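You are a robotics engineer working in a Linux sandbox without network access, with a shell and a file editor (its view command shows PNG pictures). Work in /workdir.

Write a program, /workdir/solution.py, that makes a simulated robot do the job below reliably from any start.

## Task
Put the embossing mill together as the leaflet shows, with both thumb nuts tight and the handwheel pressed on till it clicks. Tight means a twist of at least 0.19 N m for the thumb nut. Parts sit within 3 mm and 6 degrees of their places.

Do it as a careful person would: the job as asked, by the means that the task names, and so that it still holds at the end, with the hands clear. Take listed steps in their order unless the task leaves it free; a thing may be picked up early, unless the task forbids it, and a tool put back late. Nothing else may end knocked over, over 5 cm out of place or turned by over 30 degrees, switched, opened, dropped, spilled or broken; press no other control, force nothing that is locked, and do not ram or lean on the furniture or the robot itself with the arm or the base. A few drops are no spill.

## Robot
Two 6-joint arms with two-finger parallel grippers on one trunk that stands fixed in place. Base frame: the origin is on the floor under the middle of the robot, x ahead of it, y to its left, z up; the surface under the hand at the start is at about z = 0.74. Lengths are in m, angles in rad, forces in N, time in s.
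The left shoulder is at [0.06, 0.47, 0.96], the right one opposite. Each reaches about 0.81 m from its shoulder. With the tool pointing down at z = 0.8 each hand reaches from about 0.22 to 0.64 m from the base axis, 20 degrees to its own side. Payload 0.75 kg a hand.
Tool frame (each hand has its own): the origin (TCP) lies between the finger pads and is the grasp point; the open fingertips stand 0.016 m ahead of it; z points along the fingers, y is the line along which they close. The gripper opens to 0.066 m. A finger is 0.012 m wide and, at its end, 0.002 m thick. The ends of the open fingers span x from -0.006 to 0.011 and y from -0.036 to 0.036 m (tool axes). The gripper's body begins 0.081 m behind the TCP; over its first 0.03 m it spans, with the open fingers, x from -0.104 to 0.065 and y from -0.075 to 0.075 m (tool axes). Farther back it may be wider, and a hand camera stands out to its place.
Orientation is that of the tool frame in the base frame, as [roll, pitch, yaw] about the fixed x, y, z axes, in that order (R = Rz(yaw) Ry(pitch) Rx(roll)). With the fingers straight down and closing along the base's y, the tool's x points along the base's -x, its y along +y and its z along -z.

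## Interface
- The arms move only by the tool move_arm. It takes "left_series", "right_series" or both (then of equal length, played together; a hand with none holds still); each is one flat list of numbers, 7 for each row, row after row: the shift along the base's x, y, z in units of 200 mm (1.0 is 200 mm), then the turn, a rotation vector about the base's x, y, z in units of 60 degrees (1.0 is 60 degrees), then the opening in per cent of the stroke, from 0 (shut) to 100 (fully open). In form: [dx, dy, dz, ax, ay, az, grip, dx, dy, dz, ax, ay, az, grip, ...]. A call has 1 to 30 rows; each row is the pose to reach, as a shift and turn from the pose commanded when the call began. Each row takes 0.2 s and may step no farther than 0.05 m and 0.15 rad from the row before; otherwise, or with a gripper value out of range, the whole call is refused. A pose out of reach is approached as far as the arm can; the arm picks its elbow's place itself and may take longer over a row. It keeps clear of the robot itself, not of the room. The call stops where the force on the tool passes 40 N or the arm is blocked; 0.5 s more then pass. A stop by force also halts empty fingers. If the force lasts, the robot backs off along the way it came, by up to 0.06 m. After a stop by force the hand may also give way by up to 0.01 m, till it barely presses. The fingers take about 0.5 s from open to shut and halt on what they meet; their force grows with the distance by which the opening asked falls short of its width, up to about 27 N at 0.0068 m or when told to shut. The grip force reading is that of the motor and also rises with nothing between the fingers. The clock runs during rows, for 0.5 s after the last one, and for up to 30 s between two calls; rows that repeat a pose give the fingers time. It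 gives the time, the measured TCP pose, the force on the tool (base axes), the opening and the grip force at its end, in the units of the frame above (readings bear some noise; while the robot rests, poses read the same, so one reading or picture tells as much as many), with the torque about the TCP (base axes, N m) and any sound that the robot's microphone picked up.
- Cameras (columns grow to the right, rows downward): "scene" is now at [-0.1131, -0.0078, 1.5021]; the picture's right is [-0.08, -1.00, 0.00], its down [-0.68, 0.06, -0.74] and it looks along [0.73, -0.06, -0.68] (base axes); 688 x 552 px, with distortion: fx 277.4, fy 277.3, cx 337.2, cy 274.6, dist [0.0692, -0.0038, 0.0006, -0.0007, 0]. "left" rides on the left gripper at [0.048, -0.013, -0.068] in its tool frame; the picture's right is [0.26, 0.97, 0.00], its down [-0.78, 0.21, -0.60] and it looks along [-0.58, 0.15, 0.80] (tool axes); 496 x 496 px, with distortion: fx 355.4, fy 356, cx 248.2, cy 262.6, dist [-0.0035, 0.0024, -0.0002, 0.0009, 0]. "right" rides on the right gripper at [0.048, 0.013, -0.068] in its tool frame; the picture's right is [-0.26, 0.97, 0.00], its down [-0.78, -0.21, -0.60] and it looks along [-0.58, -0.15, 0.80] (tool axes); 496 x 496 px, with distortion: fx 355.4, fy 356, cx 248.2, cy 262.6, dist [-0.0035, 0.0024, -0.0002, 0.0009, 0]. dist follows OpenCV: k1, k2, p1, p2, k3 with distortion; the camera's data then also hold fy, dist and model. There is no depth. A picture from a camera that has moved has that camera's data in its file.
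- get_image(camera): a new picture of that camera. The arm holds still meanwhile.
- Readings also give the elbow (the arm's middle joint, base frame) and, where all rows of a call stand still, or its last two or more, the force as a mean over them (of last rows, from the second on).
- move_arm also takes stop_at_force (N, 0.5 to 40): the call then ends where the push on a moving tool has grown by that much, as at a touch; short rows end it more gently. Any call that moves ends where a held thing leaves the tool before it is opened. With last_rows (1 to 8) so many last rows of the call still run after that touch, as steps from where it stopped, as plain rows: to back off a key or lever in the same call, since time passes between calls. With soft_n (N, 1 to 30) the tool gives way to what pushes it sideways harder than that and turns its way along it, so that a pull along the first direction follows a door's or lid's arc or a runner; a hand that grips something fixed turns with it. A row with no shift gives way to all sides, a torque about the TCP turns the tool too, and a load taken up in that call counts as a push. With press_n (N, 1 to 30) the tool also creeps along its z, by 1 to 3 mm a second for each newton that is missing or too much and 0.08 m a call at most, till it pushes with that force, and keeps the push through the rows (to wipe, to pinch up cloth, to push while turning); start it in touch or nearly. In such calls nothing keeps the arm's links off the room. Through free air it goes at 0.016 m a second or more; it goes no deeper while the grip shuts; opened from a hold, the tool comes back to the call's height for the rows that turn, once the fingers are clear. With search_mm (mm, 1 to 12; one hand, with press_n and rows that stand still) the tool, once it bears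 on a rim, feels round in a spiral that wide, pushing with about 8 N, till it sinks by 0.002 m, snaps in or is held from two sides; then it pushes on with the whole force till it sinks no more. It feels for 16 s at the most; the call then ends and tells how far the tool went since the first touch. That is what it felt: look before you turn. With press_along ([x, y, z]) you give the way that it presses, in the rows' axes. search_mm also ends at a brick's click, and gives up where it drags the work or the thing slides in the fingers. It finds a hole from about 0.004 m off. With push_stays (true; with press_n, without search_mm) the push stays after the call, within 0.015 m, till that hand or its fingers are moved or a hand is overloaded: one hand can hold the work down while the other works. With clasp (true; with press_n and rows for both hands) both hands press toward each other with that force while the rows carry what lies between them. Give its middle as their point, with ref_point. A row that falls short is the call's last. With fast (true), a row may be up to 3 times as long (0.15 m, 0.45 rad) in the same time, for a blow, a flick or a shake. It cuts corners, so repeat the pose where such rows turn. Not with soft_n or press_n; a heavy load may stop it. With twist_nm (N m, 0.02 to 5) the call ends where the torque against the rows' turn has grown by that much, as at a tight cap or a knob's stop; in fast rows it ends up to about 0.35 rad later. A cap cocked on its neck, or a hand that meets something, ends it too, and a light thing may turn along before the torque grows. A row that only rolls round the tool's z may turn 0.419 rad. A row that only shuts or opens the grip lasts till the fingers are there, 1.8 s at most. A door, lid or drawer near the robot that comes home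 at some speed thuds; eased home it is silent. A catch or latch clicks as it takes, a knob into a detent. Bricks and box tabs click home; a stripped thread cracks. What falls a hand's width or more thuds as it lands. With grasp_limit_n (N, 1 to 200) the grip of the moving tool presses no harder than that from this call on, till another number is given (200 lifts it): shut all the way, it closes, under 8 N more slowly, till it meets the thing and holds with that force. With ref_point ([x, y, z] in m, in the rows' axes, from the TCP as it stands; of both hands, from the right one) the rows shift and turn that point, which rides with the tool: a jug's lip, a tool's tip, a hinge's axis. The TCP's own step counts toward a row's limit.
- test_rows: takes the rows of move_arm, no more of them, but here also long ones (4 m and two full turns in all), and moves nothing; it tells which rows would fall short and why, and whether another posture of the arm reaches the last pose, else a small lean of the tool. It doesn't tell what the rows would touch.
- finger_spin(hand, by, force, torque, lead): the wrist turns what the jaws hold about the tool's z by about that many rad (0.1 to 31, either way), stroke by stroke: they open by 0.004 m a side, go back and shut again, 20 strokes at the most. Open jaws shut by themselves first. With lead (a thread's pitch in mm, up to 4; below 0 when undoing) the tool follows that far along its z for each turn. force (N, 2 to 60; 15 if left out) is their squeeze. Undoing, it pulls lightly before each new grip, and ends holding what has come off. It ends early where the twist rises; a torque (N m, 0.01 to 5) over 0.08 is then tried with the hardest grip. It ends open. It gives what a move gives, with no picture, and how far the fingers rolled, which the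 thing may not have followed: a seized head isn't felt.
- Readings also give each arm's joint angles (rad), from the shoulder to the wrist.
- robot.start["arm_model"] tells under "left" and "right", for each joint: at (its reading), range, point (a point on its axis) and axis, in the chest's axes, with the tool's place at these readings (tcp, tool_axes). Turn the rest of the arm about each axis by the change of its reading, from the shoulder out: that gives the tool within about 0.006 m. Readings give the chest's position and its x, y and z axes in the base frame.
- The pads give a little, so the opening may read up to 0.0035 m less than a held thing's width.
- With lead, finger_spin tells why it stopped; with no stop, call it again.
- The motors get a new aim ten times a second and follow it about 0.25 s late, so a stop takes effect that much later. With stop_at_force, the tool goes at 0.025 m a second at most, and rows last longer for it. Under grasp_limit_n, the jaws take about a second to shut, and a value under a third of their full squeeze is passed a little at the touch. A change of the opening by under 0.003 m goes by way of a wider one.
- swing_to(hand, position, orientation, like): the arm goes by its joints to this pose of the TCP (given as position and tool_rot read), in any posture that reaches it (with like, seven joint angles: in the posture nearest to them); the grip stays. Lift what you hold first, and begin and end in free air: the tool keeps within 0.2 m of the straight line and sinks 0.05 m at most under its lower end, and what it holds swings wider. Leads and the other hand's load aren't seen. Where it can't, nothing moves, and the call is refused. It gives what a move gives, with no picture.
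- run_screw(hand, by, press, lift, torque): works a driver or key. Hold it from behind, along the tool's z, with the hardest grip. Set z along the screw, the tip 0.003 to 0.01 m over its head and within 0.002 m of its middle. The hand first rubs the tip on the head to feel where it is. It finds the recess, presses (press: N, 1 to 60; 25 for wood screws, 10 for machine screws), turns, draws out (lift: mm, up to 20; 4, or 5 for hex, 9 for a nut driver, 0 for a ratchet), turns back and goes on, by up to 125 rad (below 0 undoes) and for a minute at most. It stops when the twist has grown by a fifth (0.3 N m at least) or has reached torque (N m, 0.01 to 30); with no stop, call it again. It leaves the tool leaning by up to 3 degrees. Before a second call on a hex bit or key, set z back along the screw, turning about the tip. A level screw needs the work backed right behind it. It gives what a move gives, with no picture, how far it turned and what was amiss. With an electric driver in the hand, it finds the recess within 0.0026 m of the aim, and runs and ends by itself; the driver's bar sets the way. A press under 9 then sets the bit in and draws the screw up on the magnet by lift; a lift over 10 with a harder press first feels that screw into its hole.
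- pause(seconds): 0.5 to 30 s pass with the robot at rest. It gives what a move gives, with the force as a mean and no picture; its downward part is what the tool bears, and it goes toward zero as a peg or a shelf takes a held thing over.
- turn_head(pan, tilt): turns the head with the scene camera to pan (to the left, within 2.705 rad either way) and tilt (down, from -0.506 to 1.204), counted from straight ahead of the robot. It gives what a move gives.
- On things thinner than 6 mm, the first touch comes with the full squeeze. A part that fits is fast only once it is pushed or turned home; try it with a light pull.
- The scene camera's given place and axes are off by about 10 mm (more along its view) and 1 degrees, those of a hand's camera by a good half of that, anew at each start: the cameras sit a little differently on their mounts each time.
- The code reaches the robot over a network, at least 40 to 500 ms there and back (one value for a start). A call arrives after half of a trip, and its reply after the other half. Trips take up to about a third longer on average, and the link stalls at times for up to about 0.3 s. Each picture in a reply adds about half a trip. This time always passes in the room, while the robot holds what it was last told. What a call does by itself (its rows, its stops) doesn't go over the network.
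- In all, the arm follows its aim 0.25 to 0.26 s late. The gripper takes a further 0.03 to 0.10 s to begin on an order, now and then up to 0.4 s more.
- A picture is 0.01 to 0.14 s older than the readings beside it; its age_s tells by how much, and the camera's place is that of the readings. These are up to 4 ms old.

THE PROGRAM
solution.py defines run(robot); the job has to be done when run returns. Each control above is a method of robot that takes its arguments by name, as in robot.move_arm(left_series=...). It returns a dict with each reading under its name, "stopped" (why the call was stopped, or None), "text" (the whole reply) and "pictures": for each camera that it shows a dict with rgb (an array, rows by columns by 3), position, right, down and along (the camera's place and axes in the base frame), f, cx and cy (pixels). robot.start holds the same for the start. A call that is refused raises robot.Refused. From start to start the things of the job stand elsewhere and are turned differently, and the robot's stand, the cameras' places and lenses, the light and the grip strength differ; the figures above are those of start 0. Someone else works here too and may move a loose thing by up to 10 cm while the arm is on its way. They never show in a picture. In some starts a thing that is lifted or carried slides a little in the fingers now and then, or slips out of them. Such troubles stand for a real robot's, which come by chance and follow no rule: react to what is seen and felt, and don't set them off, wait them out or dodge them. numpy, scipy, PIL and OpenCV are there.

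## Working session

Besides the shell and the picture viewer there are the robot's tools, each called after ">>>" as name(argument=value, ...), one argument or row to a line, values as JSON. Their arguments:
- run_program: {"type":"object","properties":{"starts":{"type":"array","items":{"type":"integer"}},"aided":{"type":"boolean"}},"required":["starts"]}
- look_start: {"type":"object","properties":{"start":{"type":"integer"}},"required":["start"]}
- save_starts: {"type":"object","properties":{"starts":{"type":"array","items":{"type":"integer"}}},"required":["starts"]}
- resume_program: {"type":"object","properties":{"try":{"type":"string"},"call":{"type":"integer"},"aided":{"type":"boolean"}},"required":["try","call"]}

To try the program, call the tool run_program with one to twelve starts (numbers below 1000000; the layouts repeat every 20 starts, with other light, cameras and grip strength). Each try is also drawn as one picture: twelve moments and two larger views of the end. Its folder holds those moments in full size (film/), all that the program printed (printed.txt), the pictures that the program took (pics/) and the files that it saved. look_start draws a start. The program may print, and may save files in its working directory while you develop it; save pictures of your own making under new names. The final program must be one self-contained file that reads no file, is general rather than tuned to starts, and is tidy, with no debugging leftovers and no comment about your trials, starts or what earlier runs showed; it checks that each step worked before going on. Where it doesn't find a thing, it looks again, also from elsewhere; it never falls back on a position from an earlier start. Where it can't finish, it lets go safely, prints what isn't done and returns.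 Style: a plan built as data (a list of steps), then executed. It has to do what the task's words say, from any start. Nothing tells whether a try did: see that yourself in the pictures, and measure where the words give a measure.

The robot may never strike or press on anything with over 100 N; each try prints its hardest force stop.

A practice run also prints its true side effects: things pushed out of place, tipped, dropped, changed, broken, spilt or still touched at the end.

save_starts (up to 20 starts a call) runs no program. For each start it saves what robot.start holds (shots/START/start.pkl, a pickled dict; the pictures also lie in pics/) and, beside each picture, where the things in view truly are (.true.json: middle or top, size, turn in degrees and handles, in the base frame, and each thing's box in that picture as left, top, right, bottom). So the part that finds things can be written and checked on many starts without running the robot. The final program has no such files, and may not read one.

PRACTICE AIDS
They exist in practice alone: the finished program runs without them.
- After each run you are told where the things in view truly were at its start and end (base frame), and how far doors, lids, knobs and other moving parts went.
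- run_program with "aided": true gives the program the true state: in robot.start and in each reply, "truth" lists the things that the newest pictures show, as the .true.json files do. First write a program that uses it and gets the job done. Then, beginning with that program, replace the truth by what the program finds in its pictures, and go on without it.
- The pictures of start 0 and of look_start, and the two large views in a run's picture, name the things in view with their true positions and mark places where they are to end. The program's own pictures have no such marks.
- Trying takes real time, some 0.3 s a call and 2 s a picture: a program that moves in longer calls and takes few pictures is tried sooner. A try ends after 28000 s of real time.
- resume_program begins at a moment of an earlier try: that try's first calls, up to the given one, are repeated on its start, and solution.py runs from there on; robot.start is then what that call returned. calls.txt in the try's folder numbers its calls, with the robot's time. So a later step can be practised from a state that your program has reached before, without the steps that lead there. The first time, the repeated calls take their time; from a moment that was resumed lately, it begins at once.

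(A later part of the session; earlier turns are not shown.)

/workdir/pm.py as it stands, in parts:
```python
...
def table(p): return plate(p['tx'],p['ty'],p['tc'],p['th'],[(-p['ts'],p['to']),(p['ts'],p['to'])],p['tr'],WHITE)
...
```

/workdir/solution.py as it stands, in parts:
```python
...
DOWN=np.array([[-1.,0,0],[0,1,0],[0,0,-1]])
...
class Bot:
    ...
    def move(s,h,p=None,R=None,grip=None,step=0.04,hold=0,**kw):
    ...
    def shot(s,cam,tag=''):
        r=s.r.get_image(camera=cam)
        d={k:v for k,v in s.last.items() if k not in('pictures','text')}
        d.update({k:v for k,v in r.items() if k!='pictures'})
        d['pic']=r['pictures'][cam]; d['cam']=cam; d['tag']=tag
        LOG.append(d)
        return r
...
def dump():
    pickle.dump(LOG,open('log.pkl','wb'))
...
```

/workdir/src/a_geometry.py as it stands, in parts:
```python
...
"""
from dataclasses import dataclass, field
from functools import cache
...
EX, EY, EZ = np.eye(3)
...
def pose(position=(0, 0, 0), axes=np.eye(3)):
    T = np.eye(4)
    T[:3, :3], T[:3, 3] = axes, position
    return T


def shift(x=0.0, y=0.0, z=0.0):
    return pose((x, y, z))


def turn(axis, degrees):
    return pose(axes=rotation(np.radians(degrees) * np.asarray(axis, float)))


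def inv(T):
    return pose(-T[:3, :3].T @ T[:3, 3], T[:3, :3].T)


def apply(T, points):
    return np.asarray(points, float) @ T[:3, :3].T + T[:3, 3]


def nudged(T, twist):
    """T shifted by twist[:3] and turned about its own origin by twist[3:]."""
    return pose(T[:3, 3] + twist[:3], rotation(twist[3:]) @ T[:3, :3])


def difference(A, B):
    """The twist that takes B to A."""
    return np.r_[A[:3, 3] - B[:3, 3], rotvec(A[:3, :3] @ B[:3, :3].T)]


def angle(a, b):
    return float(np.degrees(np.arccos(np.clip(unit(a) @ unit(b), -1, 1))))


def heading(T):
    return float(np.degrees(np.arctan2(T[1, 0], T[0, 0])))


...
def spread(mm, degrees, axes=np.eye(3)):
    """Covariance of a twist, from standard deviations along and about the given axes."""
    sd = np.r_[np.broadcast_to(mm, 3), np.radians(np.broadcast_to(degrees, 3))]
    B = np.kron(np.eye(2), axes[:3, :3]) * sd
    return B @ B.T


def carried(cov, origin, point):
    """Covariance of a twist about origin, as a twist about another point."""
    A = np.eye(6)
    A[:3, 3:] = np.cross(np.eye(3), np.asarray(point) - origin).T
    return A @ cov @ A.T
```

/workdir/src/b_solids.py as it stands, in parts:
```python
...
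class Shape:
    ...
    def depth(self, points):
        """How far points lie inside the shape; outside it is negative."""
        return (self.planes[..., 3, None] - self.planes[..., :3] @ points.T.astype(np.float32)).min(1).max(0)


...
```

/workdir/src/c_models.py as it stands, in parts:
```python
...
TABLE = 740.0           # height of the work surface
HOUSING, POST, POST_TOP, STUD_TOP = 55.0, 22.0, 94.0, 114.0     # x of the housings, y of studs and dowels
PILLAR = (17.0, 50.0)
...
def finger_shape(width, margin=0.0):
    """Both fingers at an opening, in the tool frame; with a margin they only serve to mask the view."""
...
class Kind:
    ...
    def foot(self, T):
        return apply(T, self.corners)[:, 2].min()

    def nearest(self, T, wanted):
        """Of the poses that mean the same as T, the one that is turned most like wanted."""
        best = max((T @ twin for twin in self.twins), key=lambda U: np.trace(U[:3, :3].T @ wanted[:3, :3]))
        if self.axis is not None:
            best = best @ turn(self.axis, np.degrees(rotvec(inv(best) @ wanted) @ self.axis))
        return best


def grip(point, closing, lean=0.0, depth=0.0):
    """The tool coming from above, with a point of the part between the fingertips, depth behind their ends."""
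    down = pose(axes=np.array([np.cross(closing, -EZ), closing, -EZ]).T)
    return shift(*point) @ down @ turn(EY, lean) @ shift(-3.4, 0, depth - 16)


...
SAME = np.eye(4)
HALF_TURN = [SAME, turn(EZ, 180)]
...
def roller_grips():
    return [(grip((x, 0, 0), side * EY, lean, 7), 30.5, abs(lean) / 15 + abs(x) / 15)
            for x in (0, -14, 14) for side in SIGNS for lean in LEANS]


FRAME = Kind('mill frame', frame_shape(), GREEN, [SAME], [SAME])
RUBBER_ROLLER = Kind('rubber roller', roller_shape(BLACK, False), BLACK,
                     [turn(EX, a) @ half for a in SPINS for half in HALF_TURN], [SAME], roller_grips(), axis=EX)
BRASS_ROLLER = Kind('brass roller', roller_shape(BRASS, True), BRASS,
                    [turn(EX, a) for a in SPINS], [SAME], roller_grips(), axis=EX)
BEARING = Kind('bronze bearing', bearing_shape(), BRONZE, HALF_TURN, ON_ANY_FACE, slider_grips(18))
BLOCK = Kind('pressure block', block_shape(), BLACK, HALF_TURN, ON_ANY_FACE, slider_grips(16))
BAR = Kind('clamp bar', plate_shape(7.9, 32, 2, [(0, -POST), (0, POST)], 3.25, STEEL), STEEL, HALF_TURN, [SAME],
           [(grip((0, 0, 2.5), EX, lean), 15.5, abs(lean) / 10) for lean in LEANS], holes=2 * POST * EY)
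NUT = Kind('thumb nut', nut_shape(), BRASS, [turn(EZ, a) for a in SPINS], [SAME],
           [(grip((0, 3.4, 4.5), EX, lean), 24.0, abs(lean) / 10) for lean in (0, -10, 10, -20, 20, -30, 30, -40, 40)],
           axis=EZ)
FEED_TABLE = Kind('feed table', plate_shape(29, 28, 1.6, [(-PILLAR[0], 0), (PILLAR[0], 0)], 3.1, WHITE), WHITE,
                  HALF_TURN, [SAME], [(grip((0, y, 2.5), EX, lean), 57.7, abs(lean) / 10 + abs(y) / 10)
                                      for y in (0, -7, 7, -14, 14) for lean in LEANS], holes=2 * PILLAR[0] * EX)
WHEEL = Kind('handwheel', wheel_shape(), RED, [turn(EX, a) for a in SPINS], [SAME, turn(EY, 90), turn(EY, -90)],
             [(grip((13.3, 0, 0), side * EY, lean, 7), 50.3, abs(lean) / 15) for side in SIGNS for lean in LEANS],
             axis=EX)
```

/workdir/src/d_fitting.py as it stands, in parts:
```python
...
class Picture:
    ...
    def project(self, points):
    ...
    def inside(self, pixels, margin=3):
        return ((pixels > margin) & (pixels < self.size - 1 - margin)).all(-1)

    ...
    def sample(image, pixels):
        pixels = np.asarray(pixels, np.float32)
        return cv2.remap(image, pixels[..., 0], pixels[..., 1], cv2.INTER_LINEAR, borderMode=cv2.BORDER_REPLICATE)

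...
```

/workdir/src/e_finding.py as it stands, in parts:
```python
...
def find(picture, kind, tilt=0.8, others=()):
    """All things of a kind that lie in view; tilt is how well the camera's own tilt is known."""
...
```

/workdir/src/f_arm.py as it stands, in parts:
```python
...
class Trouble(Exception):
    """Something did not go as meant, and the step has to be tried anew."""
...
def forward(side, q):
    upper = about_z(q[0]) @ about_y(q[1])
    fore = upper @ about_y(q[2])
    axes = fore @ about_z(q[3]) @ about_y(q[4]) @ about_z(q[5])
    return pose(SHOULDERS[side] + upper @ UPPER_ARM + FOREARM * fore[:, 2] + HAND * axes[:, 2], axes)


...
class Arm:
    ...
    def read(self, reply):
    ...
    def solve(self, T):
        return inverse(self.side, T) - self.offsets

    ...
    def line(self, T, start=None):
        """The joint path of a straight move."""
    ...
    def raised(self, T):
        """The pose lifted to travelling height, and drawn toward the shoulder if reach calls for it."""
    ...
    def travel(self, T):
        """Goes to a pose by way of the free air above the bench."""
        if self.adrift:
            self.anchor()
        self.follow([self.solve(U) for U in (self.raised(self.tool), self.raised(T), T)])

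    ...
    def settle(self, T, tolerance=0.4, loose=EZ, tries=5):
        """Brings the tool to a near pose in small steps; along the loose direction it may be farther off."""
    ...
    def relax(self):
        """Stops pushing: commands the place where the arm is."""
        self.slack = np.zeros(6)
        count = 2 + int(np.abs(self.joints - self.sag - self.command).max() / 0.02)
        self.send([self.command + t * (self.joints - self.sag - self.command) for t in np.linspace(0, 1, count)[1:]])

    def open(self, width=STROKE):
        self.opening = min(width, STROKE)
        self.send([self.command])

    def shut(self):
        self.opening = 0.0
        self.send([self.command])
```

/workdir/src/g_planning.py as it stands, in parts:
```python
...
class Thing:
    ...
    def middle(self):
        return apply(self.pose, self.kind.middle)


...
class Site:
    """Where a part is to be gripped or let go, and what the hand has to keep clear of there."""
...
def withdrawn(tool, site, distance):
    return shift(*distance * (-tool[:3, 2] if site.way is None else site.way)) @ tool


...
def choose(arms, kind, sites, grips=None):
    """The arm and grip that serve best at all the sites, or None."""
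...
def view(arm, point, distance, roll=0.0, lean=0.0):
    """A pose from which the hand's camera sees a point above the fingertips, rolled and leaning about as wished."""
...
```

```bash
cd /workdir; sed -i 's/side \* EY, lean, 7), 30.5/side * EY, lean, 5), 30.8/' src/c_models.py
cat > src/h_job.py <<'EOF'
# ---------------------------------------------------------------- seeing where things are

WORKPLACE = shift(328, -25, TABLE) @ turn(EZ, -65)      # where both hands reach all of the frame from above
SCAN = [(560, -60), (580, -310), (600, 200), (380, -200), (380, 170), (560, -440), (580, 340), (690, -50), (340, 0)]


def levelled(T):
    """The frame's pose as it stands on the table."""
    return shift(*apply(T, FRAME.middle)[:2], TABLE) @ turn(EZ, heading(T))


class Bench:
    """The arms, and what they have seen of the frame and the parts."""

    def __init__(self, robot):
        self.robot = robot
        self.arms = [Arm(robot, 'right'), Arm(robot, 'left')]
        self.busy = list(self.arms)         # the arms that are not at their resting places
        self.frame, self.loose = None, []
        self.seats = []                     # (kind, pose in the frame) of the parts put in
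        self.sightings = []                 # (arm, joints, camera pose in the frame, number of the frame's stand)
        self.stands = []

    @property
    def mill(self):
        return [self.frame] + [Thing(kind, self.frame.pose @ seat) for kind, seat in self.seats]

    def rest(self, arm):
        side = np.sign(SHOULDERS[arm.side][1])
        arm.travel(shift(290, 330 * side, 970) @ turn(EZ, -30 * side) @ DOWN)
        if arm in self.busy:
            self.busy.remove(arm)

    def use(self, arm):
        """Gives the bench to one arm."""
        for other in list(self.busy):
            if other is not arm:
                self.rest(other)
        self.busy = [arm]

    def look(self, arm, point, distance, roll=0.0, lean=0.0):
        T = view(arm, np.asarray(point, float), distance, roll, lean)
        if T is None:
            return None
        self.use(arm)
        arm.travel(T)
        return arm.picture()

    def by_nearness(self, point):
        return sorted(self.arms, key=lambda arm: np.linalg.norm(SHOULDERS[arm.side][:2] - point[:2]))

    # -- calibration

    def calibrate_camera(self, arm):
        """Finds the camera's true place on the hand from the fingers' outlines, and the table's colour."""
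        self.rest(arm)
        cov = spread(7, 0.35)
        for width in (STROKE, 42, 54, STROKE):
            arm.open(width)
            picture, fingers = arm.picture(), finger_shape(round(arm.width, 1))
            picture.fingers, T = [], arm.tool
            for _ in range(5):
                found = fit(picture, fingers, T, carried(cov, picture.eye, T[:3, 3]), keep=8)
                T = found.pose
                if found.score > 0.65:
                    break
            if found.score > 0.6:
                arm.mount = inv(T) @ picture.camera
                cov = carried(found.cov, T[:3, 3], picture.eye) + spread(0.25, 0.02)
                if arm.white is not None:
                    return arm.open()
                side = np.sign(SHOULDERS[arm.side][1])
                bare = picture.project(np.array([(x, side * y, TABLE) for x in range(250, 430, 6)
                                                 for y in range(120, 390, 6)], float))
                colours = picture.sample(picture.smooth, bare[picture.inside(bare)][None])[0]
                colours = colours[colours[:, 1] > 0.7 * np.percentile(colours[:, 1], 80)]
                unclipped = colours[colours.max(1) < 248]
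                arm.white = np.median(unclipped if len(unclipped) > 20 else colours, 0)
        raise Trouble(f'the {arm.side} camera does not show the fingers clearly')

    def adjust(self):
        """The joint offsets of both arms, and the frame's stands, that best explain all sightings."""
        def misses(x):
            out = [x[:12] / 0.04]
            for arm, joints, camera, stand in self.sightings:
                a, (sx, sy, yaw) = 6 * self.arms.index(arm), x[12:].reshape(-1, 3)[stand]
                seen = shift(sx, sy, TABLE) @ turn(EZ, yaw) @ camera @ inv(arm.mount)
                out.append(difference(seen, forward(arm.side, joints + x[a:a + 6])) / ([1.2] * 3 + [0.005] * 3))
            return np.concatenate(out)
        start = np.concatenate([arm.offsets for arm in self.arms] + self.stands)
        x = least_squares(misses, start, loss='soft_l1', f_scale=2, x_scale='jac').x
        self.arms[0].offsets, self.arms[1].offsets = x[:6], x[6:12]
        self.stands = list(x[12:].reshape(-1, 3))
        self.frame.pose = shift(*self.stands[-1][:2], TABLE) @ turn(EZ, self.stands[-1][2])

    def sight(self, arm, picture):
        """Adds a sighting of the frame; if it is not where it was, it has a new stand."""
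        known = sum(a is arm for a, *_ in self.sightings)
        found = None
        if known:
            cov = carried(spread(5, 1.2), arm.tool[:3, 3], self.frame.pose[:3, 3])
            found = fit(picture, FRAME.shape, self.frame.pose, cov, [t.body for t in self.mill[1:]])
        if not found or found.score < 0.48:
            found = next(iter(find(picture, FRAME, 1.5 if known else 4, [])), None)
            if not found or found.score < 0.48:
                return False
            flips = [found.pose @ twin for twin in HALF_TURN]
            facing = EX if self.frame is None else self.frame.pose[:3, 1]
            T = max(flips, key=lambda U: U[:3, 1] @ facing)
            found = fit(picture, FRAME.shape, T, carried(spread(1, 0.5), picture.eye, T[:3, 3]))
            if known or self.frame is None:
                self.frame = Thing(FRAME, levelled(found.pose))
                self.new_stand()
        self.sightings.append((arm, arm.joints, inv(found.pose) @ picture.camera, len(self.stands) - 1))
        self.adjust()
        return True

    def new_stand(self):
        self.stands.append(np.r_[self.frame.pose[:2, 3], heading(self.frame.pose)])

    def search_frame(self):
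        """Looks over the bench until the frame is seen."""
        points = ([self.frame.pose[:2, 3]] if self.frame else []) + SCAN
        for point in points:
            for arm in self.by_nearness(np.array(point)):
                picture = self.look(arm, (*point, TABLE + 40), 350)
                if picture and self.sight(arm, picture):
                    return
        raise Trouble('the mill frame is not to be seen')

    def measure_frame(self, rolls):
        """Looks at the frame from several sides with each hand, which also calibrates the arms."""
        for arm in sorted(self.arms, key=lambda a: a not in self.busy):
            seen = 0
            for roll in [*rolls, 30, -30, 110, -110]:
                if seen < len(rolls):
                    picture = self.look(arm, self.frame.middle, 290, roll, 10 * (roll == 0))
                    seen += bool(picture and self.sight(arm, picture))
            if not seen:
                raise Trouble(f'the {arm.side} camera does not show the mill frame')

    # -- close looks

    def see_frame(self, arm, picture, wide=False):
        """The frame's pose as this picture shows it, close to the hand."""
        others = [thing.body for thing in self.mill[1:]]
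        if arm.held:
            others.append((arm.held.kind.shape, arm.tool @ arm.hold))
        T, best = self.frame.pose, None
        for mm, degrees in ((2, 1), (6, 3), (15, 8))[wide:]:
            cov = carried(spread(2, 0.5), arm.tool[:3, 3], T[:3, 3]) + spread((mm, mm, 0), (0, 0, degrees))
            found = fit(picture, FRAME.shape, T, cov, others)
            best = found if best is None or found.score > best.score + 0.03 else best
            if best.score > 0.48:
                break
        if best.score < 0.33:
            raise Trouble('the mill frame is not where it was')
        self.frame.pose = levelled(best.pose)
        return best.pose

    def see_hold(self, arm, picture, frame=None):
        """Renews the pose of the held part in the hand; it may have slid in the fingers."""
        kind, tool = arm.held.kind, arm.tool
        T, pivot = tool @ arm.hold, apply(tool, (3.4, 0, 12))
        others = [] if frame is None else [(FRAME.shape, frame)] + [(k.shape, frame @ seat) for k, seat in self.seats]
        best = None
        for mm, degrees in ((0.6, 1.0), (2.5, 5), (6, 14)):
            cov = carried(spread((mm, 0.4, mm), (1.2, degrees, 1.2), tool), pivot, T[:3, 3])
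            found = fit(picture, kind.shape, T, cov, others)
            best = found if best is None or found.score > best.score + 0.05 else best
            if mm > 1 and best.score > 0.45:
                break
        if best.score < 0.25:
            raise Trouble(f'the {kind.name} is not to be seen in the hand')
        arm.hold = inv(tool) @ kind.nearest(best.pose, T)

    def see_part(self, arm, picture, thing, mm):
        """Renews the pose of a lying part; False if it is not there."""
        kind, others = thing.kind, [t.body for t in self.loose + self.mill if t is not thing]
        best = None
        for scale, tilt in ((1, 0.7), (2.5, 0.7), (1.5, 6)):
            cov = spread(mm * scale, (tilt, tilt, 1.2 * mm * scale))
            found = fit(picture, kind.shape, thing.pose, carried(cov, thing.middle, thing.pose[:3, 3]), others)
            best = found if best is None or found.score > best.score + 0.05 else best
            if best.score > 0.52:
                break
        if best.score > 0.42:
            thing.pose = kind.nearest(best.pose, thing.pose)
        return best.score > 0.42

    # -- surveys

    def note(self, picture, kinds):
        """Enters the loose parts that a picture shows."""
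        for kind in kinds:
            for found in find(picture, kind, others=[thing.body for thing in self.mill]):
                thing = Thing(kind, found.pose)
                near = [t for t in self.loose + self.mill[1:] if np.linalg.norm(t.middle - thing.middle) < 18
                        or t.kind.shape.depth(apply(inv(t.pose), thing.middle[None]))[0] > -3]
                if found.score > 0.45 and not near:
                    self.loose.append(thing)

    def survey(self, wanted, points):
        """Looks at the points, from changing sides, until as many parts of each kind are known as wanted."""
        def missing():
            return [kind for kind, count in wanted.items() if sum(t.kind is kind for t in self.loose) < count]
        for roll in (0, 70, -70):
            for point in points:
                if not missing():
                    return
                for arm in self.by_nearness(np.array(point)):
                    picture = self.look(arm, (*point[:2], TABLE + 20), 310, roll)
                    if picture:
                        self.note(picture, missing())
                        break
        if missing():
            raise Trouble('not to be seen: ' + ', '.join(kind.name for kind in missing()))


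EOF
cat > src/i_skills.py <<'EOF'
# ---------------------------------------------------------------- handling

STAGES = [(330, -230), (340, 190), (290, -300), (300, 270), (400, -170), (420, 130), (500, -60)]


def source_site(bench, thing):
    others = [t for t in bench.loose + bench.mill if t is not thing]
    return Site(thing.pose, others, floor=thing.kind.foot(thing.pose), play=5.5)


def pick(bench, thing, choice):
    """Grips a lying part, steering by two looks at it, and lifts it."""
    arm, kind, site = choice.arm, thing.kind, source_site(bench, thing)
    bench.use(arm)
    arm.open()
    planned, hold = thing.pose, inv(choice.tools[0]) @ thing.pose
    arm.travel(withdrawn(choice.tools[0], site, 60))
    for distance, mm in ((24, 4.0), (12, 1.5)):
        if not bench.see_part(arm, arm.picture(), thing, mm):
            bench.loose.remove(thing)
            raise Moved(thing)
        off = difference(thing.pose, planned)
        if np.linalg.norm(off[:3]) > 12 or np.linalg.norm(off[3:]) > 0.2:
            raise Moved(None)
        tool = thing.pose @ inv(hold)
        if distance == 12:
            arm.open(choice.width + 2 * site.play + 1)
        arm.move(withdrawn(tool, site, distance), stride=12)
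    arm.settle(withdrawn(tool, site, 10), 0.9, tool[:3, 2], tries=3)
    arm.move(withdrawn(tool, site, 1), stride=4)
    arm.settle(tool, 0.9, np.zeros(3), tries=2)
    arm.shut()
    if abs(arm.width - choice.width) > 4:
        width = arm.width
        arm.open(choice.width + 2 * site.play)
        arm.move(withdrawn(tool, site, 40))
        raise Trouble(f'the fingers shut to {width:.1f} mm on the {kind.name}')
    arm.held, arm.hold = thing, nudged(hold, difference(inv(arm.tool) @ thing.pose, hold) * [1, 0, 1, 0, 1, 0])
    bench.loose.remove(thing)
    arm.move(shift(z=15) @ arm.tool, stride=6)
    arm.follow([arm.solve(arm.raised(arm.tool))])
    bench.see_hold(arm, arm.picture())


class Moved(Trouble):
    """A part does not lie where it was seen."""


def let_go(arm, play, way, distance):
    """Opens the fingers a little and draws the hand back."""
    arm.relax()
    arm.held = None
    arm.open(arm.width + 2 * play + 1)
    arm.move(shift(*distance * way) @ arm.tool, stride=8)


def set_down(bench, arm, T):
    """Puts the held part on the table, at about that pose."""
    thing = arm.held
    tool = T @ inv(arm.hold)
    arm.travel(shift(z=25) @ tool)
    arm.settle(shift(z=8) @ tool, 1.0, tries=3)
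    arm.move(shift(z=-4) @ tool, stride=3, free=False)
    thing.pose = arm.tool @ arm.hold
    thing.pose = shift(z=TABLE - thing.kind.foot(thing.pose)) @ thing.pose
    let_go(arm, 6, -tool[:3, 2], 35)
    bench.loose.append(thing)


def fetch(bench, kind, target):
    """Gets a part of the kind into a hand that can put it in, by way of a free spot on the table if need be."""
    for _ in range(6):
        if not any(thing.kind is kind for thing in bench.loose):
            bench.survey({kind: 1}, SCAN)
        things = [thing for thing in bench.loose if thing.kind is kind]
        ways = [(choose(bench.arms, kind, [source_site(bench, thing), target]), thing) for thing in things]
        choice, thing = min((way for way in ways if way[0]), key=lambda way: way[0].cost, default=(None, things[0]))
        stage = None
        if choice is None:
            choice, stage = staging(bench, thing, target)
        try:
            pick(bench, thing, choice)
        except Moved as moved:
            if moved.args[0]:
                bench.survey({kind: len(things)}, [thing.middle] + SCAN)
            continue
        if stage is None:
            return choice
        set_down(bench, choice.arm, choice.tools[1] @ inv(choice.tools[0]) @ stage)
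    raise Trouble(f'the {kind.name} could not be picked up')


def staging(bench, thing, target):
    """A grip that takes the part to a spot from which it can be gripped for the target; and the part's pose now."""
    kind, others = thing.kind, [t for t in bench.loose + bench.mill if t is not thing]
    ways = []
    for spot in STAGES:
        for yaw in (-90, -45, 0, 45) if kind is not NUT else (0,):
            T = shift(*spot, TABLE - kind.foot(SAME)) @ turn(EZ, yaw)
            site = Site(T, others, play=5.5)
            if gap(kind.shape, T, others) < 10:
                continue
            first = choose(bench.arms, kind, [source_site(bench, thing), site])
            second = first and choose(bench.arms, kind, [site, target])
            if second:
                ways.append((first.cost + second.cost, first))
        if ways:
            return min(ways, key=lambda way: way[0])[1], thing.pose
    raise Trouble(f'no grip gets the {kind.name} from where it lies to its place')


def misfit(kind, T, goal, way):
    """How far a part stands off the goal along the way, and by how much at most it is off that line."""
    points = kind.middle + np.array([[1], [-1]]) * 0.42 * np.ptp(kind.corners, axis=0) * np.eye(3)[:, None]
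    off = (apply(T, points) - apply(goal, points)).reshape(-1, 3)
    along = off @ way
    return along.mean(), np.linalg.norm(off - along[:, None] * way, axis=1).max()


class Insertion:
    """Steers a held part along a straight way to its seat in the frame."""

    def __init__(self, bench, choice, step):
        self.bench, self.arm, self.step, self.kind = bench, choice.arm, step, step.kind
        self.frame = bench.frame.pose
        self.seat = self.kind.nearest(step.seat, inv(self.frame) @ choice.tools[1] @ self.arm.hold)
        self.along = self.aside = None

    @property
    def way(self):
        return self.frame[:3, :3] @ self.step.way

    def tool(self, offset):
        """The tool's pose with the part that far from its seat."""
        return shift(*offset * self.way) @ self.frame @ self.seat @ inv(self.arm.hold)

    def look(self):
        picture = self.arm.picture()
        self.frame = self.bench.see_frame(self.arm, picture)
        self.bench.see_hold(self.arm, picture, self.frame)
        self.along, self.aside = misfit(self.kind, self.arm.tool @ self.arm.hold, self.frame @ self.seat, self.way)

    @property
    def offset(self):
        return misfit(self.kind, self.arm.tool @ self.arm.hold, self.frame @ self.seat, self.way)[0]

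    def align(self, offset, tolerance):
        """Brings the part in line at that distance from its seat, till a picture shows it there."""
        for attempt in range(4):
            self.arm.settle(self.tool(offset), 0.75 * tolerance, self.way, tries=6)
            self.look()
            if self.aside < tolerance * (1.3 + 0.4 * attempt) and abs(self.along - offset) < 3:
                return

    def enter(self, contact, tolerance):
        """Gets the part past the place where it first meets its guides, trying anew where it stands on a rim."""
        for _ in range(6):
            self.align(contact + 3.5, tolerance)
            self.arm.move(self.tool(contact - 7), stride=3.5, free=False)
            if self.offset < contact - 3:
                return
            self.arm.move(self.tool(contact - 11), stride=2, free=False)
            if self.offset < contact - 3:
                return
            self.arm.move(self.tool(contact + 9), stride=6, free=False)
            self.look()
        raise Trouble(f'the {self.kind.name} does not go in')

    def run(self):
        self.arm.travel(self.tool(self.step.contacts[0][0] + 18))
        self.look()
        for contact, tolerance in self.step.contacts:
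            self.enter(contact, tolerance)

    def home(self):
        for push in (3, 7, 12):
            self.arm.move(self.tool(-push), stride=5, free=False)
            self.look()
            if self.along < 1.2:
                return
        raise Trouble(f'the {self.kind.name} sticks {self.along:.1f} mm short of its seat')


def target_site(bench, step):
    F = bench.frame.pose
    return Site(F @ step.seat, bench.mill, way=F[:3, :3] @ step.way, play=3, upright=step.kind is NUT)


def check_seat(bench, arm, step):
    """Looks at a part that was let go; if it is not in its place, it counts as a loose one again."""
    picture = arm.picture()
    bench.seats.append((step.kind, step.seat))
    frame = bench.see_frame(arm, picture)
    others = [(FRAME.shape, frame)] + [(kind.shape, frame @ seat) for kind, seat in bench.seats[:-1]]
    goal = frame @ step.seat
    found = fit(picture, step.kind.shape, goal, spread(1.5, 1.5), others)
    along, aside = misfit(step.kind, step.kind.nearest(found.pose, goal), goal, frame[:3, :3] @ step.way)
    print(f'{step.title}: {along:.1f} mm along, {aside:.1f} mm aside, score {found.score:.2f}')


def put_in(bench, step):
    choice = fetch(bench, step.kind, target_site(bench, step))
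    arm, insertion = choice.arm, Insertion(bench, choice, step)
    insertion.run()
    insertion.home()
    let_go(arm, 3, insertion.way, step.contacts[0][0] + 15)
    arm.open()
    check_seat(bench, arm, step)


def pillar_grips():
    """Grips across a pair of pillars, leaning away from the housings."""
    return [(turn(EZ, half) @ grip((0, -PILLAR[1], 30), side * EX, side * lean, 5), 2 * PILLAR[0] + 15, 0.0)
            for half in (0, 180) for side in SIGNS for lean in (10, 20, 30, 40)]


def at_workplace(T, mm, degrees):
    off = difference(T, WORKPLACE)
    return np.linalg.norm(off[:2]) < mm and abs(np.degrees(off[5])) < degrees


def drag(bench):
    """Slides the frame toward the workplace by a pair of its pillars."""
    start = bench.frame.pose
    twist = difference(WORKPLACE, start)
    twist[5] = np.clip(twist[5], -1, 1)

    def between(t):
        return nudged(start, twist * [t, t * t, 0, 0, 0, t ** 1.5])

    sites = [Site(between(t), [Thing(FRAME, between(t))] + bench.loose, play=7) for t in (0, 1)]
    sites[0].things, sites[1].things = [], []
    choice = choose(bench.arms, FRAME, sites, pillar_grips())
    if choice is None:
        raise Trouble('the mill frame is out of reach')
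    arm = choice.arm
    bench.use(arm)
    arm.open()
    arm.travel(start @ choice.grip @ shift(z=-75))
    for distance in (30, 0):
        seen = bench.see_frame(arm, arm.picture())
        arm.move(seen @ choice.grip @ shift(z=-distance), stride=10)
    arm.shut()
    gripped = abs(arm.width - choice.width) < 4
    if gripped:
        start, hold = bench.frame.pose, inv(bench.frame.pose) @ arm.tool
        lag = np.zeros(6)
        for t in (0.2, 0.4, 0.6, 0.8, 1.0, 1.0):
            aim = nudged(between(t) @ hold, lag)
            arm.move(aim, stride=8, free=False)
            bench.frame.pose = levelled(arm.tool @ inv(hold))
            seen = levelled(bench.see_frame(arm, arm.picture(), wide=True))
            lag = difference(aim, seen @ hold) * [1, 1, 0, 0, 0, 1]
            gripped = abs(arm.width - choice.width) < 5 and np.linalg.norm(lag[:2]) < 60
            if not gripped or at_workplace(seen, 8, 4):
                break
    arm.relax()
    arm.open()
    arm.move(arm.tool @ shift(z=-60), stride=10)
    bench.see_frame(arm, arm.picture(), wide=True)
    bench.new_stand()


def prepare(bench, step):
    for arm in bench.arms:
        if arm.white is None:
            bench.calibrate_camera(arm)
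    bench.search_frame()
    bench.measure_frame((0, 75, -75))
    bench.survey(Counter(step.kind for step in PLAN if step.kind), SCAN[1:3] * 2 + SCAN)


def bring_frame(bench, step):
    for _ in range(6):
        if at_workplace(bench.frame.pose, 16, 9):
            return bench.measure_frame((0, 80))
        drag(bench)
    raise Trouble('the mill frame does not come to the workplace')


EOF
cat > src/j_plan.py <<'EOF'
# ---------------------------------------------------------------- the plan

@dataclass
class Step:
    title: str
    action: callable
    kind: Kind = None
    seat: np.ndarray = None     # the part's pose in the frame
    contacts: tuple = ()        # (distance from the seat where the part meets a guide, how well it has to be in line)
    way: np.ndarray = field(default_factory=lambda: EZ)


SIDES = {'far from the handwheel': -HOUSING, 'by the handwheel': HOUSING}
PLAN = [
    Step('find the frame and the parts', prepare),
    Step('slide the frame within reach of both hands', bring_frame),
    Step('rubber roller', put_in, RUBBER_ROLLER, shift(z=38), ((61, 1.5), (10, 0.7))),
    *[Step(f'bearing {side}', put_in, BEARING, shift(x, 0, 43), ((51, 0.55),)) for side, x in SIDES.items()],
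    Step('brass roller', put_in, BRASS_ROLLER, shift(z=70), ((29, 1.5), (5, 0.7))),
    *[Step(f'pressure block {side}', put_in, BLOCK, shift(x, 0, 70), ((24, 0.55),)) for side, x in SIDES.items()],
    *[Step(f'clamp bar {side}', put_in, BAR, shift(x, 0, POST_TOP), ((20, 0.5),)) for side, x in SIDES.items()],
]


def run(robot):
    bench = Bench(robot)
    for step in PLAN:
        step.action(bench, step)
EOF
sed -i 's/^from dataclasses/from collections import Counter\nfrom dataclasses/' src/a_geometry.py
cat > debug.py <<'EOF'


# ======== development appendix
import pickle, time, traceback, base64, zlib
np.set_printoptions(precision=2, suppress=True, linewidth=200)
KINDS = [FRAME, RUBBER_ROLLER, BRASS_ROLLER, BEARING, BLOCK, BAR, NUT, FEED_TABLE, WHEEL]
DBG = dict(calls=0, pics=[], fits=[], states={}, t0=time.time())
def _name(shape): return next((k.name for k in KINDS if k.shape is shape), 'fingers')
def _deg(t): return t * np.r_[1, 1, 1, [57.3] * 3]
class Spy:
    def __init__(s, r): s._r = r; s.start = r.start; s.Refused = r.Refused
    def __getattr__(s, name):
        def f(**kw):
            out = getattr(s._r, name)(**kw); DBG['calls'] += 1
            extra = [l for l in out['text'].split('\n') if not l.startswith(('t:', 'left_', 'right_', 'chest', 'head', 'left j', 'right j'))]
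            if name != 'get_image' and (extra or out.get('stopped')): print('   reply', name, extra, out.get('stopped'))
            return out
        return f
_picture = Arm.picture
def picture(self):
    p = _picture(self); p.number = len(DBG['pics'])
    DBG['pics'].append(dict(side=self.side, camera=p.camera, tool=self.tool, width=self.width, white=self.white, call=DBG['calls'], joints=self.joints,
        data=dict(f=p.focal[0], fy=p.focal[1], cx=p.centre[0], cy=p.centre[1], dist=p.dist), png=cv2.imencode('.png', p.rgb)[1]))
    print(f'  P{p.number} {self.side} call {DBG["calls"]} tool {self.tool[:3,3]} w {self.width:.1f}')
    return p
Arm.picture = picture
_fit = fit
def fit(picture, shape, prior, cov, others=(), keep=5):
    f = _fit(picture, shape, prior, cov, others, keep)
    DBG['fits'].append(dict(pic=picture.number, name=_name(shape), prior=prior, cov=cov, others=[(_name(s), T) for s, T in others], pose=f.pose, score=f.score))
    if traceback.extract_stack()[-2].name != 'find':
        print(f'    fit {_name(shape)} {f.score:.2f} n{f.count} d{_deg(difference(f.pose, prior))} sd{_deg(np.sqrt(np.diag(f.cov)))}')
    return f
_follow = Arm.follow
def follow(self, path, stride=28.0, free=True):
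    _follow(self, path, stride, free)
    print(f'      mv{"" if free else " contact"} {self.side[0]} c{DBG["calls"]} err {_deg(difference(self.tool, self.at(path[-1])))} F {self.reply[self.side + "_contact_force"]} w {self.width:.1f}')
Arm.follow = follow
def wrap(cls, name, after):
    old = getattr(cls, name)
    def f(self, *a, **k):
        r = old(self, *a, **k); after(self, *a); return r
    setattr(cls, name, f)
wrap(Insertion, 'look', lambda s: print(f'   => along {s.along:.2f} aside {s.aside:.2f} off {_deg(difference(inv(s.frame) @ s.arm.tool @ s.arm.hold, s.seat))}'))
wrap(Bench, 'adjust', lambda s: print('   offsets', s.arms[0].offsets * 1000, s.arms[1].offsets * 1000, s.stands[-1]))
wrap(Bench, 'survey', lambda s, *a: print('   loose', [(t.kind.name, *np.round(t.middle).astype(int).tolist(), round(heading(t.pose))) for t in s.loose]))
wrap(Bench, 'calibrate_camera', lambda s, arm: print('   mount', _deg(difference(arm.mount, MOUNTS[arm.side])), arm.white))
wrap(Arm, 'shut', lambda s: print('   shut', s.width, s.reply[s.side + '_grasp_force']))
_pick = pick
def pick(bench, thing, choice):
    print(f' pick {thing.kind.name} at {thing.middle} by {choice.arm.side} cost {choice.cost:.1f} grip {choice.grip[:3,3]} leans {[round(angle(T[:3,2],-EZ)) for T in choice.tools]}')
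    return _pick(bench, thing, choice)
def _state(b):
    arms = [{k: v for k, v in a.__dict__.items() if k not in ('robot', 'reply', 'held')} for a in b.arms]
    rest = {k: v for k, v in b.__dict__.items() if k not in ('robot', 'arms', 'busy', 'frame', 'loose', 'seats', 'sightings')}
    return dict(arms=arms, busy=[b.arms.index(a) for a in b.busy], frame=b.frame and b.frame.pose, loose=[(KINDS.index(t.kind), t.pose) for t in b.loose],
                seats=[(KINDS.index(k), T) for k, T in b.seats], sightings=[(b.arms.index(s[0]),) + s[1:] for s in b.sightings], rest=rest)
_run, _init = run, Bench.__init__
def run(robot):
    first, last, saved = RESUME
    def init(b, r):
        _init(b, r)
        if saved:
            s = pickle.loads(zlib.decompress(base64.b64decode(saved))); DBG['calls'] = s['calls']
            for a, d in zip(b.arms, s['arms']): a.__dict__.update(d)
            b.busy = [b.arms[i] for i in s['busy']]; b.frame = Thing(FRAME, s['frame']); b.loose = [Thing(KINDS[k], T) for k, T in s['loose']]
            b.seats = [(KINDS[k], T) for k, T in s['seats']]; b.sightings = [(b.arms[x[0]],) + x[1:] for x in s['sightings']]; b.__dict__.update(s['rest'])
    Bench.__init__ = init
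    for i, step in enumerate(PLAN):
        def action(b, step, i=i, old=step.action):
            if i not in DBG['states']: DBG['states'][i] = pickle.loads(pickle.dumps(dict(_state(b), calls=DBG['calls'])))
            if first <= i <= last:
                print(f'=== step {i} {step.title}: call {DBG["calls"]}, {time.time() - DBG["t0"]:.0f} s real, {time.process_time():.0f} s cpu')
                old(b, step)
                DBG['states'][i + 1] = pickle.loads(pickle.dumps(dict(_state(b), calls=DBG['calls'])))
        step.action = action
    try:
        _run(Spy(robot))
    except Exception:
        print(traceback.format_exc()[-900:])
    pickle.dump(DBG, open('dbg.pkl', 'wb'))
    print(f'END {DBG["calls"]} calls, {len(DBG["pics"])} pictures, {time.time() - DBG["t0"]:.0f} s real, {time.process_time():.0f} s cpu')
EOF
cat > mk.py <<'EOF'
# usage: mk.py final | mk.py [last step] | mk.py last run first
import sys,glob,pickle,zlib,base64
src=''.join(open(f).read() for f in sorted(glob.glob('/workdir/src/*.py')))
a=sys.argv[1:]
if a[:1]!=['final']:
    last=int(a[0]) if a else 99; first,saved=0,None
    if len(a)>1:
        d=glob.glob(f'/workdir/runs/{a[1]}*')[0]; first=int(a[2]); s=pickle.load(open(d+'/dbg.pkl','rb'))['states'][first]
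        saved=base64.b64encode(zlib.compress(pickle.dumps(s))).decode(); print('resume',d,'call',s['calls'])
    src+=open('/workdir/debug.py').read()+f'\nRESUME={(first,last,saved)!r}\n'
compile(src,'s','exec'); open('/workdir/solution.py','w').write(src)
EOF
python3 mk.py 2
```

```text
(no output)
```

>>> run_program(
  starts=[0],
)

```text
start 0: the program ran to its end; ended at 176 s after 75 calls; force stops 0; side effects: none; picture: runs/012_start0/film.png
truly, at the start (base frame, m): mill frame middle [0.528, -0.072, 0.797], turned -82.0 degrees; rubber roller middle [0.676, 0.172, 0.764], turned -180.0 degrees; brass roller middle [0.606, 0.161, 0.764], turned -180.0 degrees; bronze bearing middle [0.495, -0.225, 0.762], turned -90.0 degrees; pressure block middle [0.495, -0.34, 0.76], turned -90.0 degrees; clamp bar middle [0.58, -0.23, 0.758], turned -90.0 degrees; feed table middle [0.509, 0.226, 0.758], turned -90.0 degrees; bronze bearing middle [0.495, -0.282, 0.762], turned -90.0 degrees; pressure block middle [0.495, -0.397, 0.76], turned -90.0 degrees; clamp bar middle [0.58, -0.285, 0.758], turned -90.0 degrees; feed table middle [0.509, 0.116, 0.758], turned -90.0 degrees; thumb nut middle [0.665, -0.232, 0.755], turned 90.0 degrees; thumb nut middle [0.665, -0.294, 0.755], turned 90.0 degrees; handwheel middle [0.619, -0.381, 0.774], turned 0.0 degrees; bearing board middle [0.58, -0.31, 0.749], turned -90.0 degrees; roller board middle [0.584, 0.171, 0.747], turned -90.0 degrees
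truly, at the end (base frame, m): mill frame middle [0.416, -0.05, 0.797], turned -98.0 degrees; rubber roller middle [0.676, 0.172, 0.764], turned -180.0 degrees; brass roller middle [0.606, 0.161, 0.764], turned -180.0 degrees; bronze bearing middle [0.495, -0.225, 0.762], turned -90.0 degrees; clamp bar middle [0.58, -0.23, 0.758], turned -90.0 degrees; feed table middle [0.509, 0.226, 0.758], turned -90.0 degrees; clamp bar middle [0.58, -0.285, 0.758], turned -90.0 degrees; feed table middle [0.509, 0.116, 0.758], turned -90.0 degrees; thumb nut middle [0.665, -0.232, 0.755], turned 90.0 degrees; thumb nut middle [0.665, -0.294, 0.755], turned 90.0 degrees; handwheel middle [0.619, -0.381, 0.774], turned 0.0 degrees; roller board middle [0.584, 0.171, 0.747], turned -90.0 degrees; bearing board middle [0.58, -0.31, 0.749], turned -90.0 degrees
494, -346, 757, 90), ('clamp bar', 581, -291, 751, -90), ('clamp bar', 581, -236, 753, -90), ('rubber roller', 677, 169, 762, 90), ('brass roller', 608, 169, 761, -90), ('bronze bearing', 494, -288, 756, 90)]
=== step 1 slide the frame within reach of both hands: call 62, 78 s real, 23 s cpu
      mv r c64 err [ 0.73  4.95  1.44  0.66 -0.67 -0.01] F [1.2, 0.9, 1.8] w 65.9
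  P21 right call 65 tool [469.16 -80.88 856.73] w 65.9
    fit mill frame 0.55 n889 d[-1.77  0.27 -1.63  0.13 -0.06 -0.08] sd[0.17 0.11 0.19 0.13 0.13 0.13]
      mv r c66 err [ 0.87 -3.24 -1.07 -0.65  0.24  0.15] F [-3.5, -3.8, 0.9] w 65.9
  P22 right call 67 tool [475.18 -87.79 808.2 ] w 65.9
    fit mill frame 0.54 n719 d[ 0.42 -0.33 -1.68 -0.03  0.18  0.36] sd[0.14 0.09 0.12 0.1  0.1  0.1 ]
      mv r c68 err [ 0.34  1.68  1.83  0.26 -0.1  -0.07] F [-8.3, -7.0, 3.5] w 65.9
   shut 50.4 26.6
      mv contact r c70 err [ 16.58 -11.55   1.14   0.24  -0.93  -1.42] F [12.4, 6.7, -4.3] w 50.4
  P23 right call 71 tool [457.43 -93.88 782.76] w 50.4
    fit mill frame 0.57 n494 d[ 2.89  2.73 -1.83  0.37  0.21  1.03] sd[0.09 0.1  0.11 0.13 0.09 0.11]
      mv contact r c72 err [ 27.95 -21.02   1.96   0.21  -1.01  -4.26] F [12.4, 1.2, -3.1] w 50.4
  P24 right call 73 tool [409.25 -89.35 783.58] w 50.4
    fit mill frame 0.56 n494 d[ 4.93  1.04 -1.59  0.32  0.26 -1.14] sd[0.11 0.1  0.12 0.12 0.09 0.11]
      mv contact r c74 err [ 28.12 -18.82   1.92  -0.05  -0.52  -3.33] F [8.6, -3.5, 0.1] w 15.5
  P25 right call 75 tool [356.62 -70.28 783.54] w 15.5
    fit mill frame 0.09 n314 d[12.7  -4.49  0.27 -0.04  0.    0.78] sd[0.51 0.33 0.79 0.46 0.36 0.22]
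    fit mill frame 0.11 n314 d[ 13.61   6.76   0.3   -0.03   0.   -11.49] sd[0.44 0.29 0.8  0.37 0.43 0.22]
Traceback (most recent call last):
  File "solution.py", line 1673, in run
    _run(Spy(robot))
    ~~~~^^^^^^^^^^^^
  File "solution.py", line 1595, in run
    step.action(bench, step)
    ~~~~~~~~~~~^^^^^^^^^^^^^
  File "solution.py", line 1669, in action
    old(b, step)
    ~~~^^^^^^^^^
  File "solution.py", line 1564, in bring_frame
    drag(bench)
    ~~~~^^^^^^^
  File "solution.py", line 1539, in drag
    seen = levelled(bench.see_frame(arm, arm.picture(), wide=True))
                    ~~~~~~~~~~~~~~~^^^^^^^^^^^^^^^^^^^^^^^^^^^^^^^
  File "solution.py", line 1225, in see_frame
    raise Trouble('the mill frame is not where it was')
<run_path>.Trouble: the mill frame is not where it was

END 75 calls, 26 pictures, 93 s real, 25 s cpu
```

```bash
cd /workdir && ls -la . src runs | head -120 && wc -l src/*.py
```

```text
.:
total 48236
drwxr-xr-x  7 agent agent     4096 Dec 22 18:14 .
drwxr-xr-x 22 root  root      4096 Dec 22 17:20 ..
-rw-r--r--  1 agent agent     5117 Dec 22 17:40 base.py
-rw-r--r--  1 agent agent     2202 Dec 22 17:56 bb.pkl
-rw-r--r--  1 agent agent 49207247 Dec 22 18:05 col.pkl
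-rw-r--r--  1 agent agent     5351 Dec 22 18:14 debug.py
-rw-r--r--  1 agent agent     1347 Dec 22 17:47 dev.py
-rw-r--r--  1 agent agent      535 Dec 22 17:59 ex1.py
-rw-r--r--  1 agent agent     1562 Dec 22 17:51 fr.pkl
-rw-r--r--  1 agent agent      712 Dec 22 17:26 kin0.py
-rw-r--r--  1 agent agent      660 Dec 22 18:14 mk.py
-rw-r--r--  1 agent agent     1006 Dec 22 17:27 mont.py
-rw-r--r--  1 agent agent     3917 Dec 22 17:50 mount.pkl
drwxr-xr-x  2 agent agent     4096 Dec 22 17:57 pics
-rw-r--r--  1 agent agent     7129 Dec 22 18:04 pm.py
drwxr-xr-x 15 agent agent     4096 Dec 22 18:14 runs
drwxr-xr-x 22 agent agent     4096 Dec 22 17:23 shots
-rw-r--r--  1 agent agent    78123 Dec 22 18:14 solution.py
drwxr-xr-x  2 agent agent     4096 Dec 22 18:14 src
drwxr-xr-x  3 agent agent     4096 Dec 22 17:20 start0
-rw-r--r--  1 agent agent     1845 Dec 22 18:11 t.py
-rw-r--r--  1 agent agent      874 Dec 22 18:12 t2.py
-rw-r--r--  1 agent agent      397 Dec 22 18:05 t3.py
-rw-r--r--  1 agent agent      617 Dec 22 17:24 tab.py

runs:
total 60
drwxr-xr-x 15 agent agent 4096 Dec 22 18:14 .
drwxr-xr-x  7 agent agent 4096 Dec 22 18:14 ..
drwxr-xr-x  3 agent agent 4096 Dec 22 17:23 002_start1
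drwxr-xr-x  4 agent agent 4096 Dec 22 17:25 003_start0
drwxr-xr-x  4 agent agent 4096 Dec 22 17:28 004_start0
drwxr-xr-x  4 agent agent 4096 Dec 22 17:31 005_start0
drwxr-xr-x  4 agent agent 4096 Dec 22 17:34 006_start0
drwxr-xr-x  4 agent agent 4096 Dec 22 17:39 007_start0
drwxr-xr-x  4 agent agent 4096 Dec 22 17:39 007_start1
drwxr-xr-x  4 agent agent 4096 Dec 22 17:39 007_start2
drwxr-xr-x  4 agent agent 4096 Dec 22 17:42 008_start0
drwxr-xr-x  4 agent agent 4096 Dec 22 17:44 009_start0
drwxr-xr-x  4 agent agent 4096 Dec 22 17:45 010_start0
drwxr-xr-x  4 agent agent 4096 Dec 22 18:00 011_start0
drwxr-xr-x  4 agent agent 4096 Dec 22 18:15 012_start0

src:
total 100
drwxr-xr-x 2 agent agent  4096 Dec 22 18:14 .
drwxr-xr-x 7 agent agent  4096 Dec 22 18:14 ..
-rw-r--r-- 1 agent agent  2390 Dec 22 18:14 a_geometry.py
-rw-r--r-- 1 agent agent  6216 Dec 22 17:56 b_solids.py
-rw-r--r-- 1 agent agent  8764 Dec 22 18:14 c_models.py
-rw-r--r-- 1 agent agent 11548 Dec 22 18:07 d_fitting.py
-rw-r--r-- 1 agent agent  5906 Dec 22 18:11 e_finding.py
-rw-r--r-- 1 agent agent  9957 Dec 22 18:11 f_arm.py
-rw-r--r-- 1 agent agent  4487 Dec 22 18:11 g_planning.py
-rw-r--r-- 1 agent agent 10736 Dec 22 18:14 h_job.py
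-rw-r--r-- 1 agent agent 11537 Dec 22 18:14 i_skills.py
-rw-r--r-- 1 agent agent  1210 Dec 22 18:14 j_plan.py
   92 src/a_geometry.py
  125 src/b_solids.py
  201 src/c_models.py
  216 src/d_fitting.py
  107 src/e_finding.py
  217 src/f_arm.py
  110 src/g_planning.py
  219 src/h_job.py
  280 src/i_skills.py
   28 src/j_plan.py
 1595 total
```

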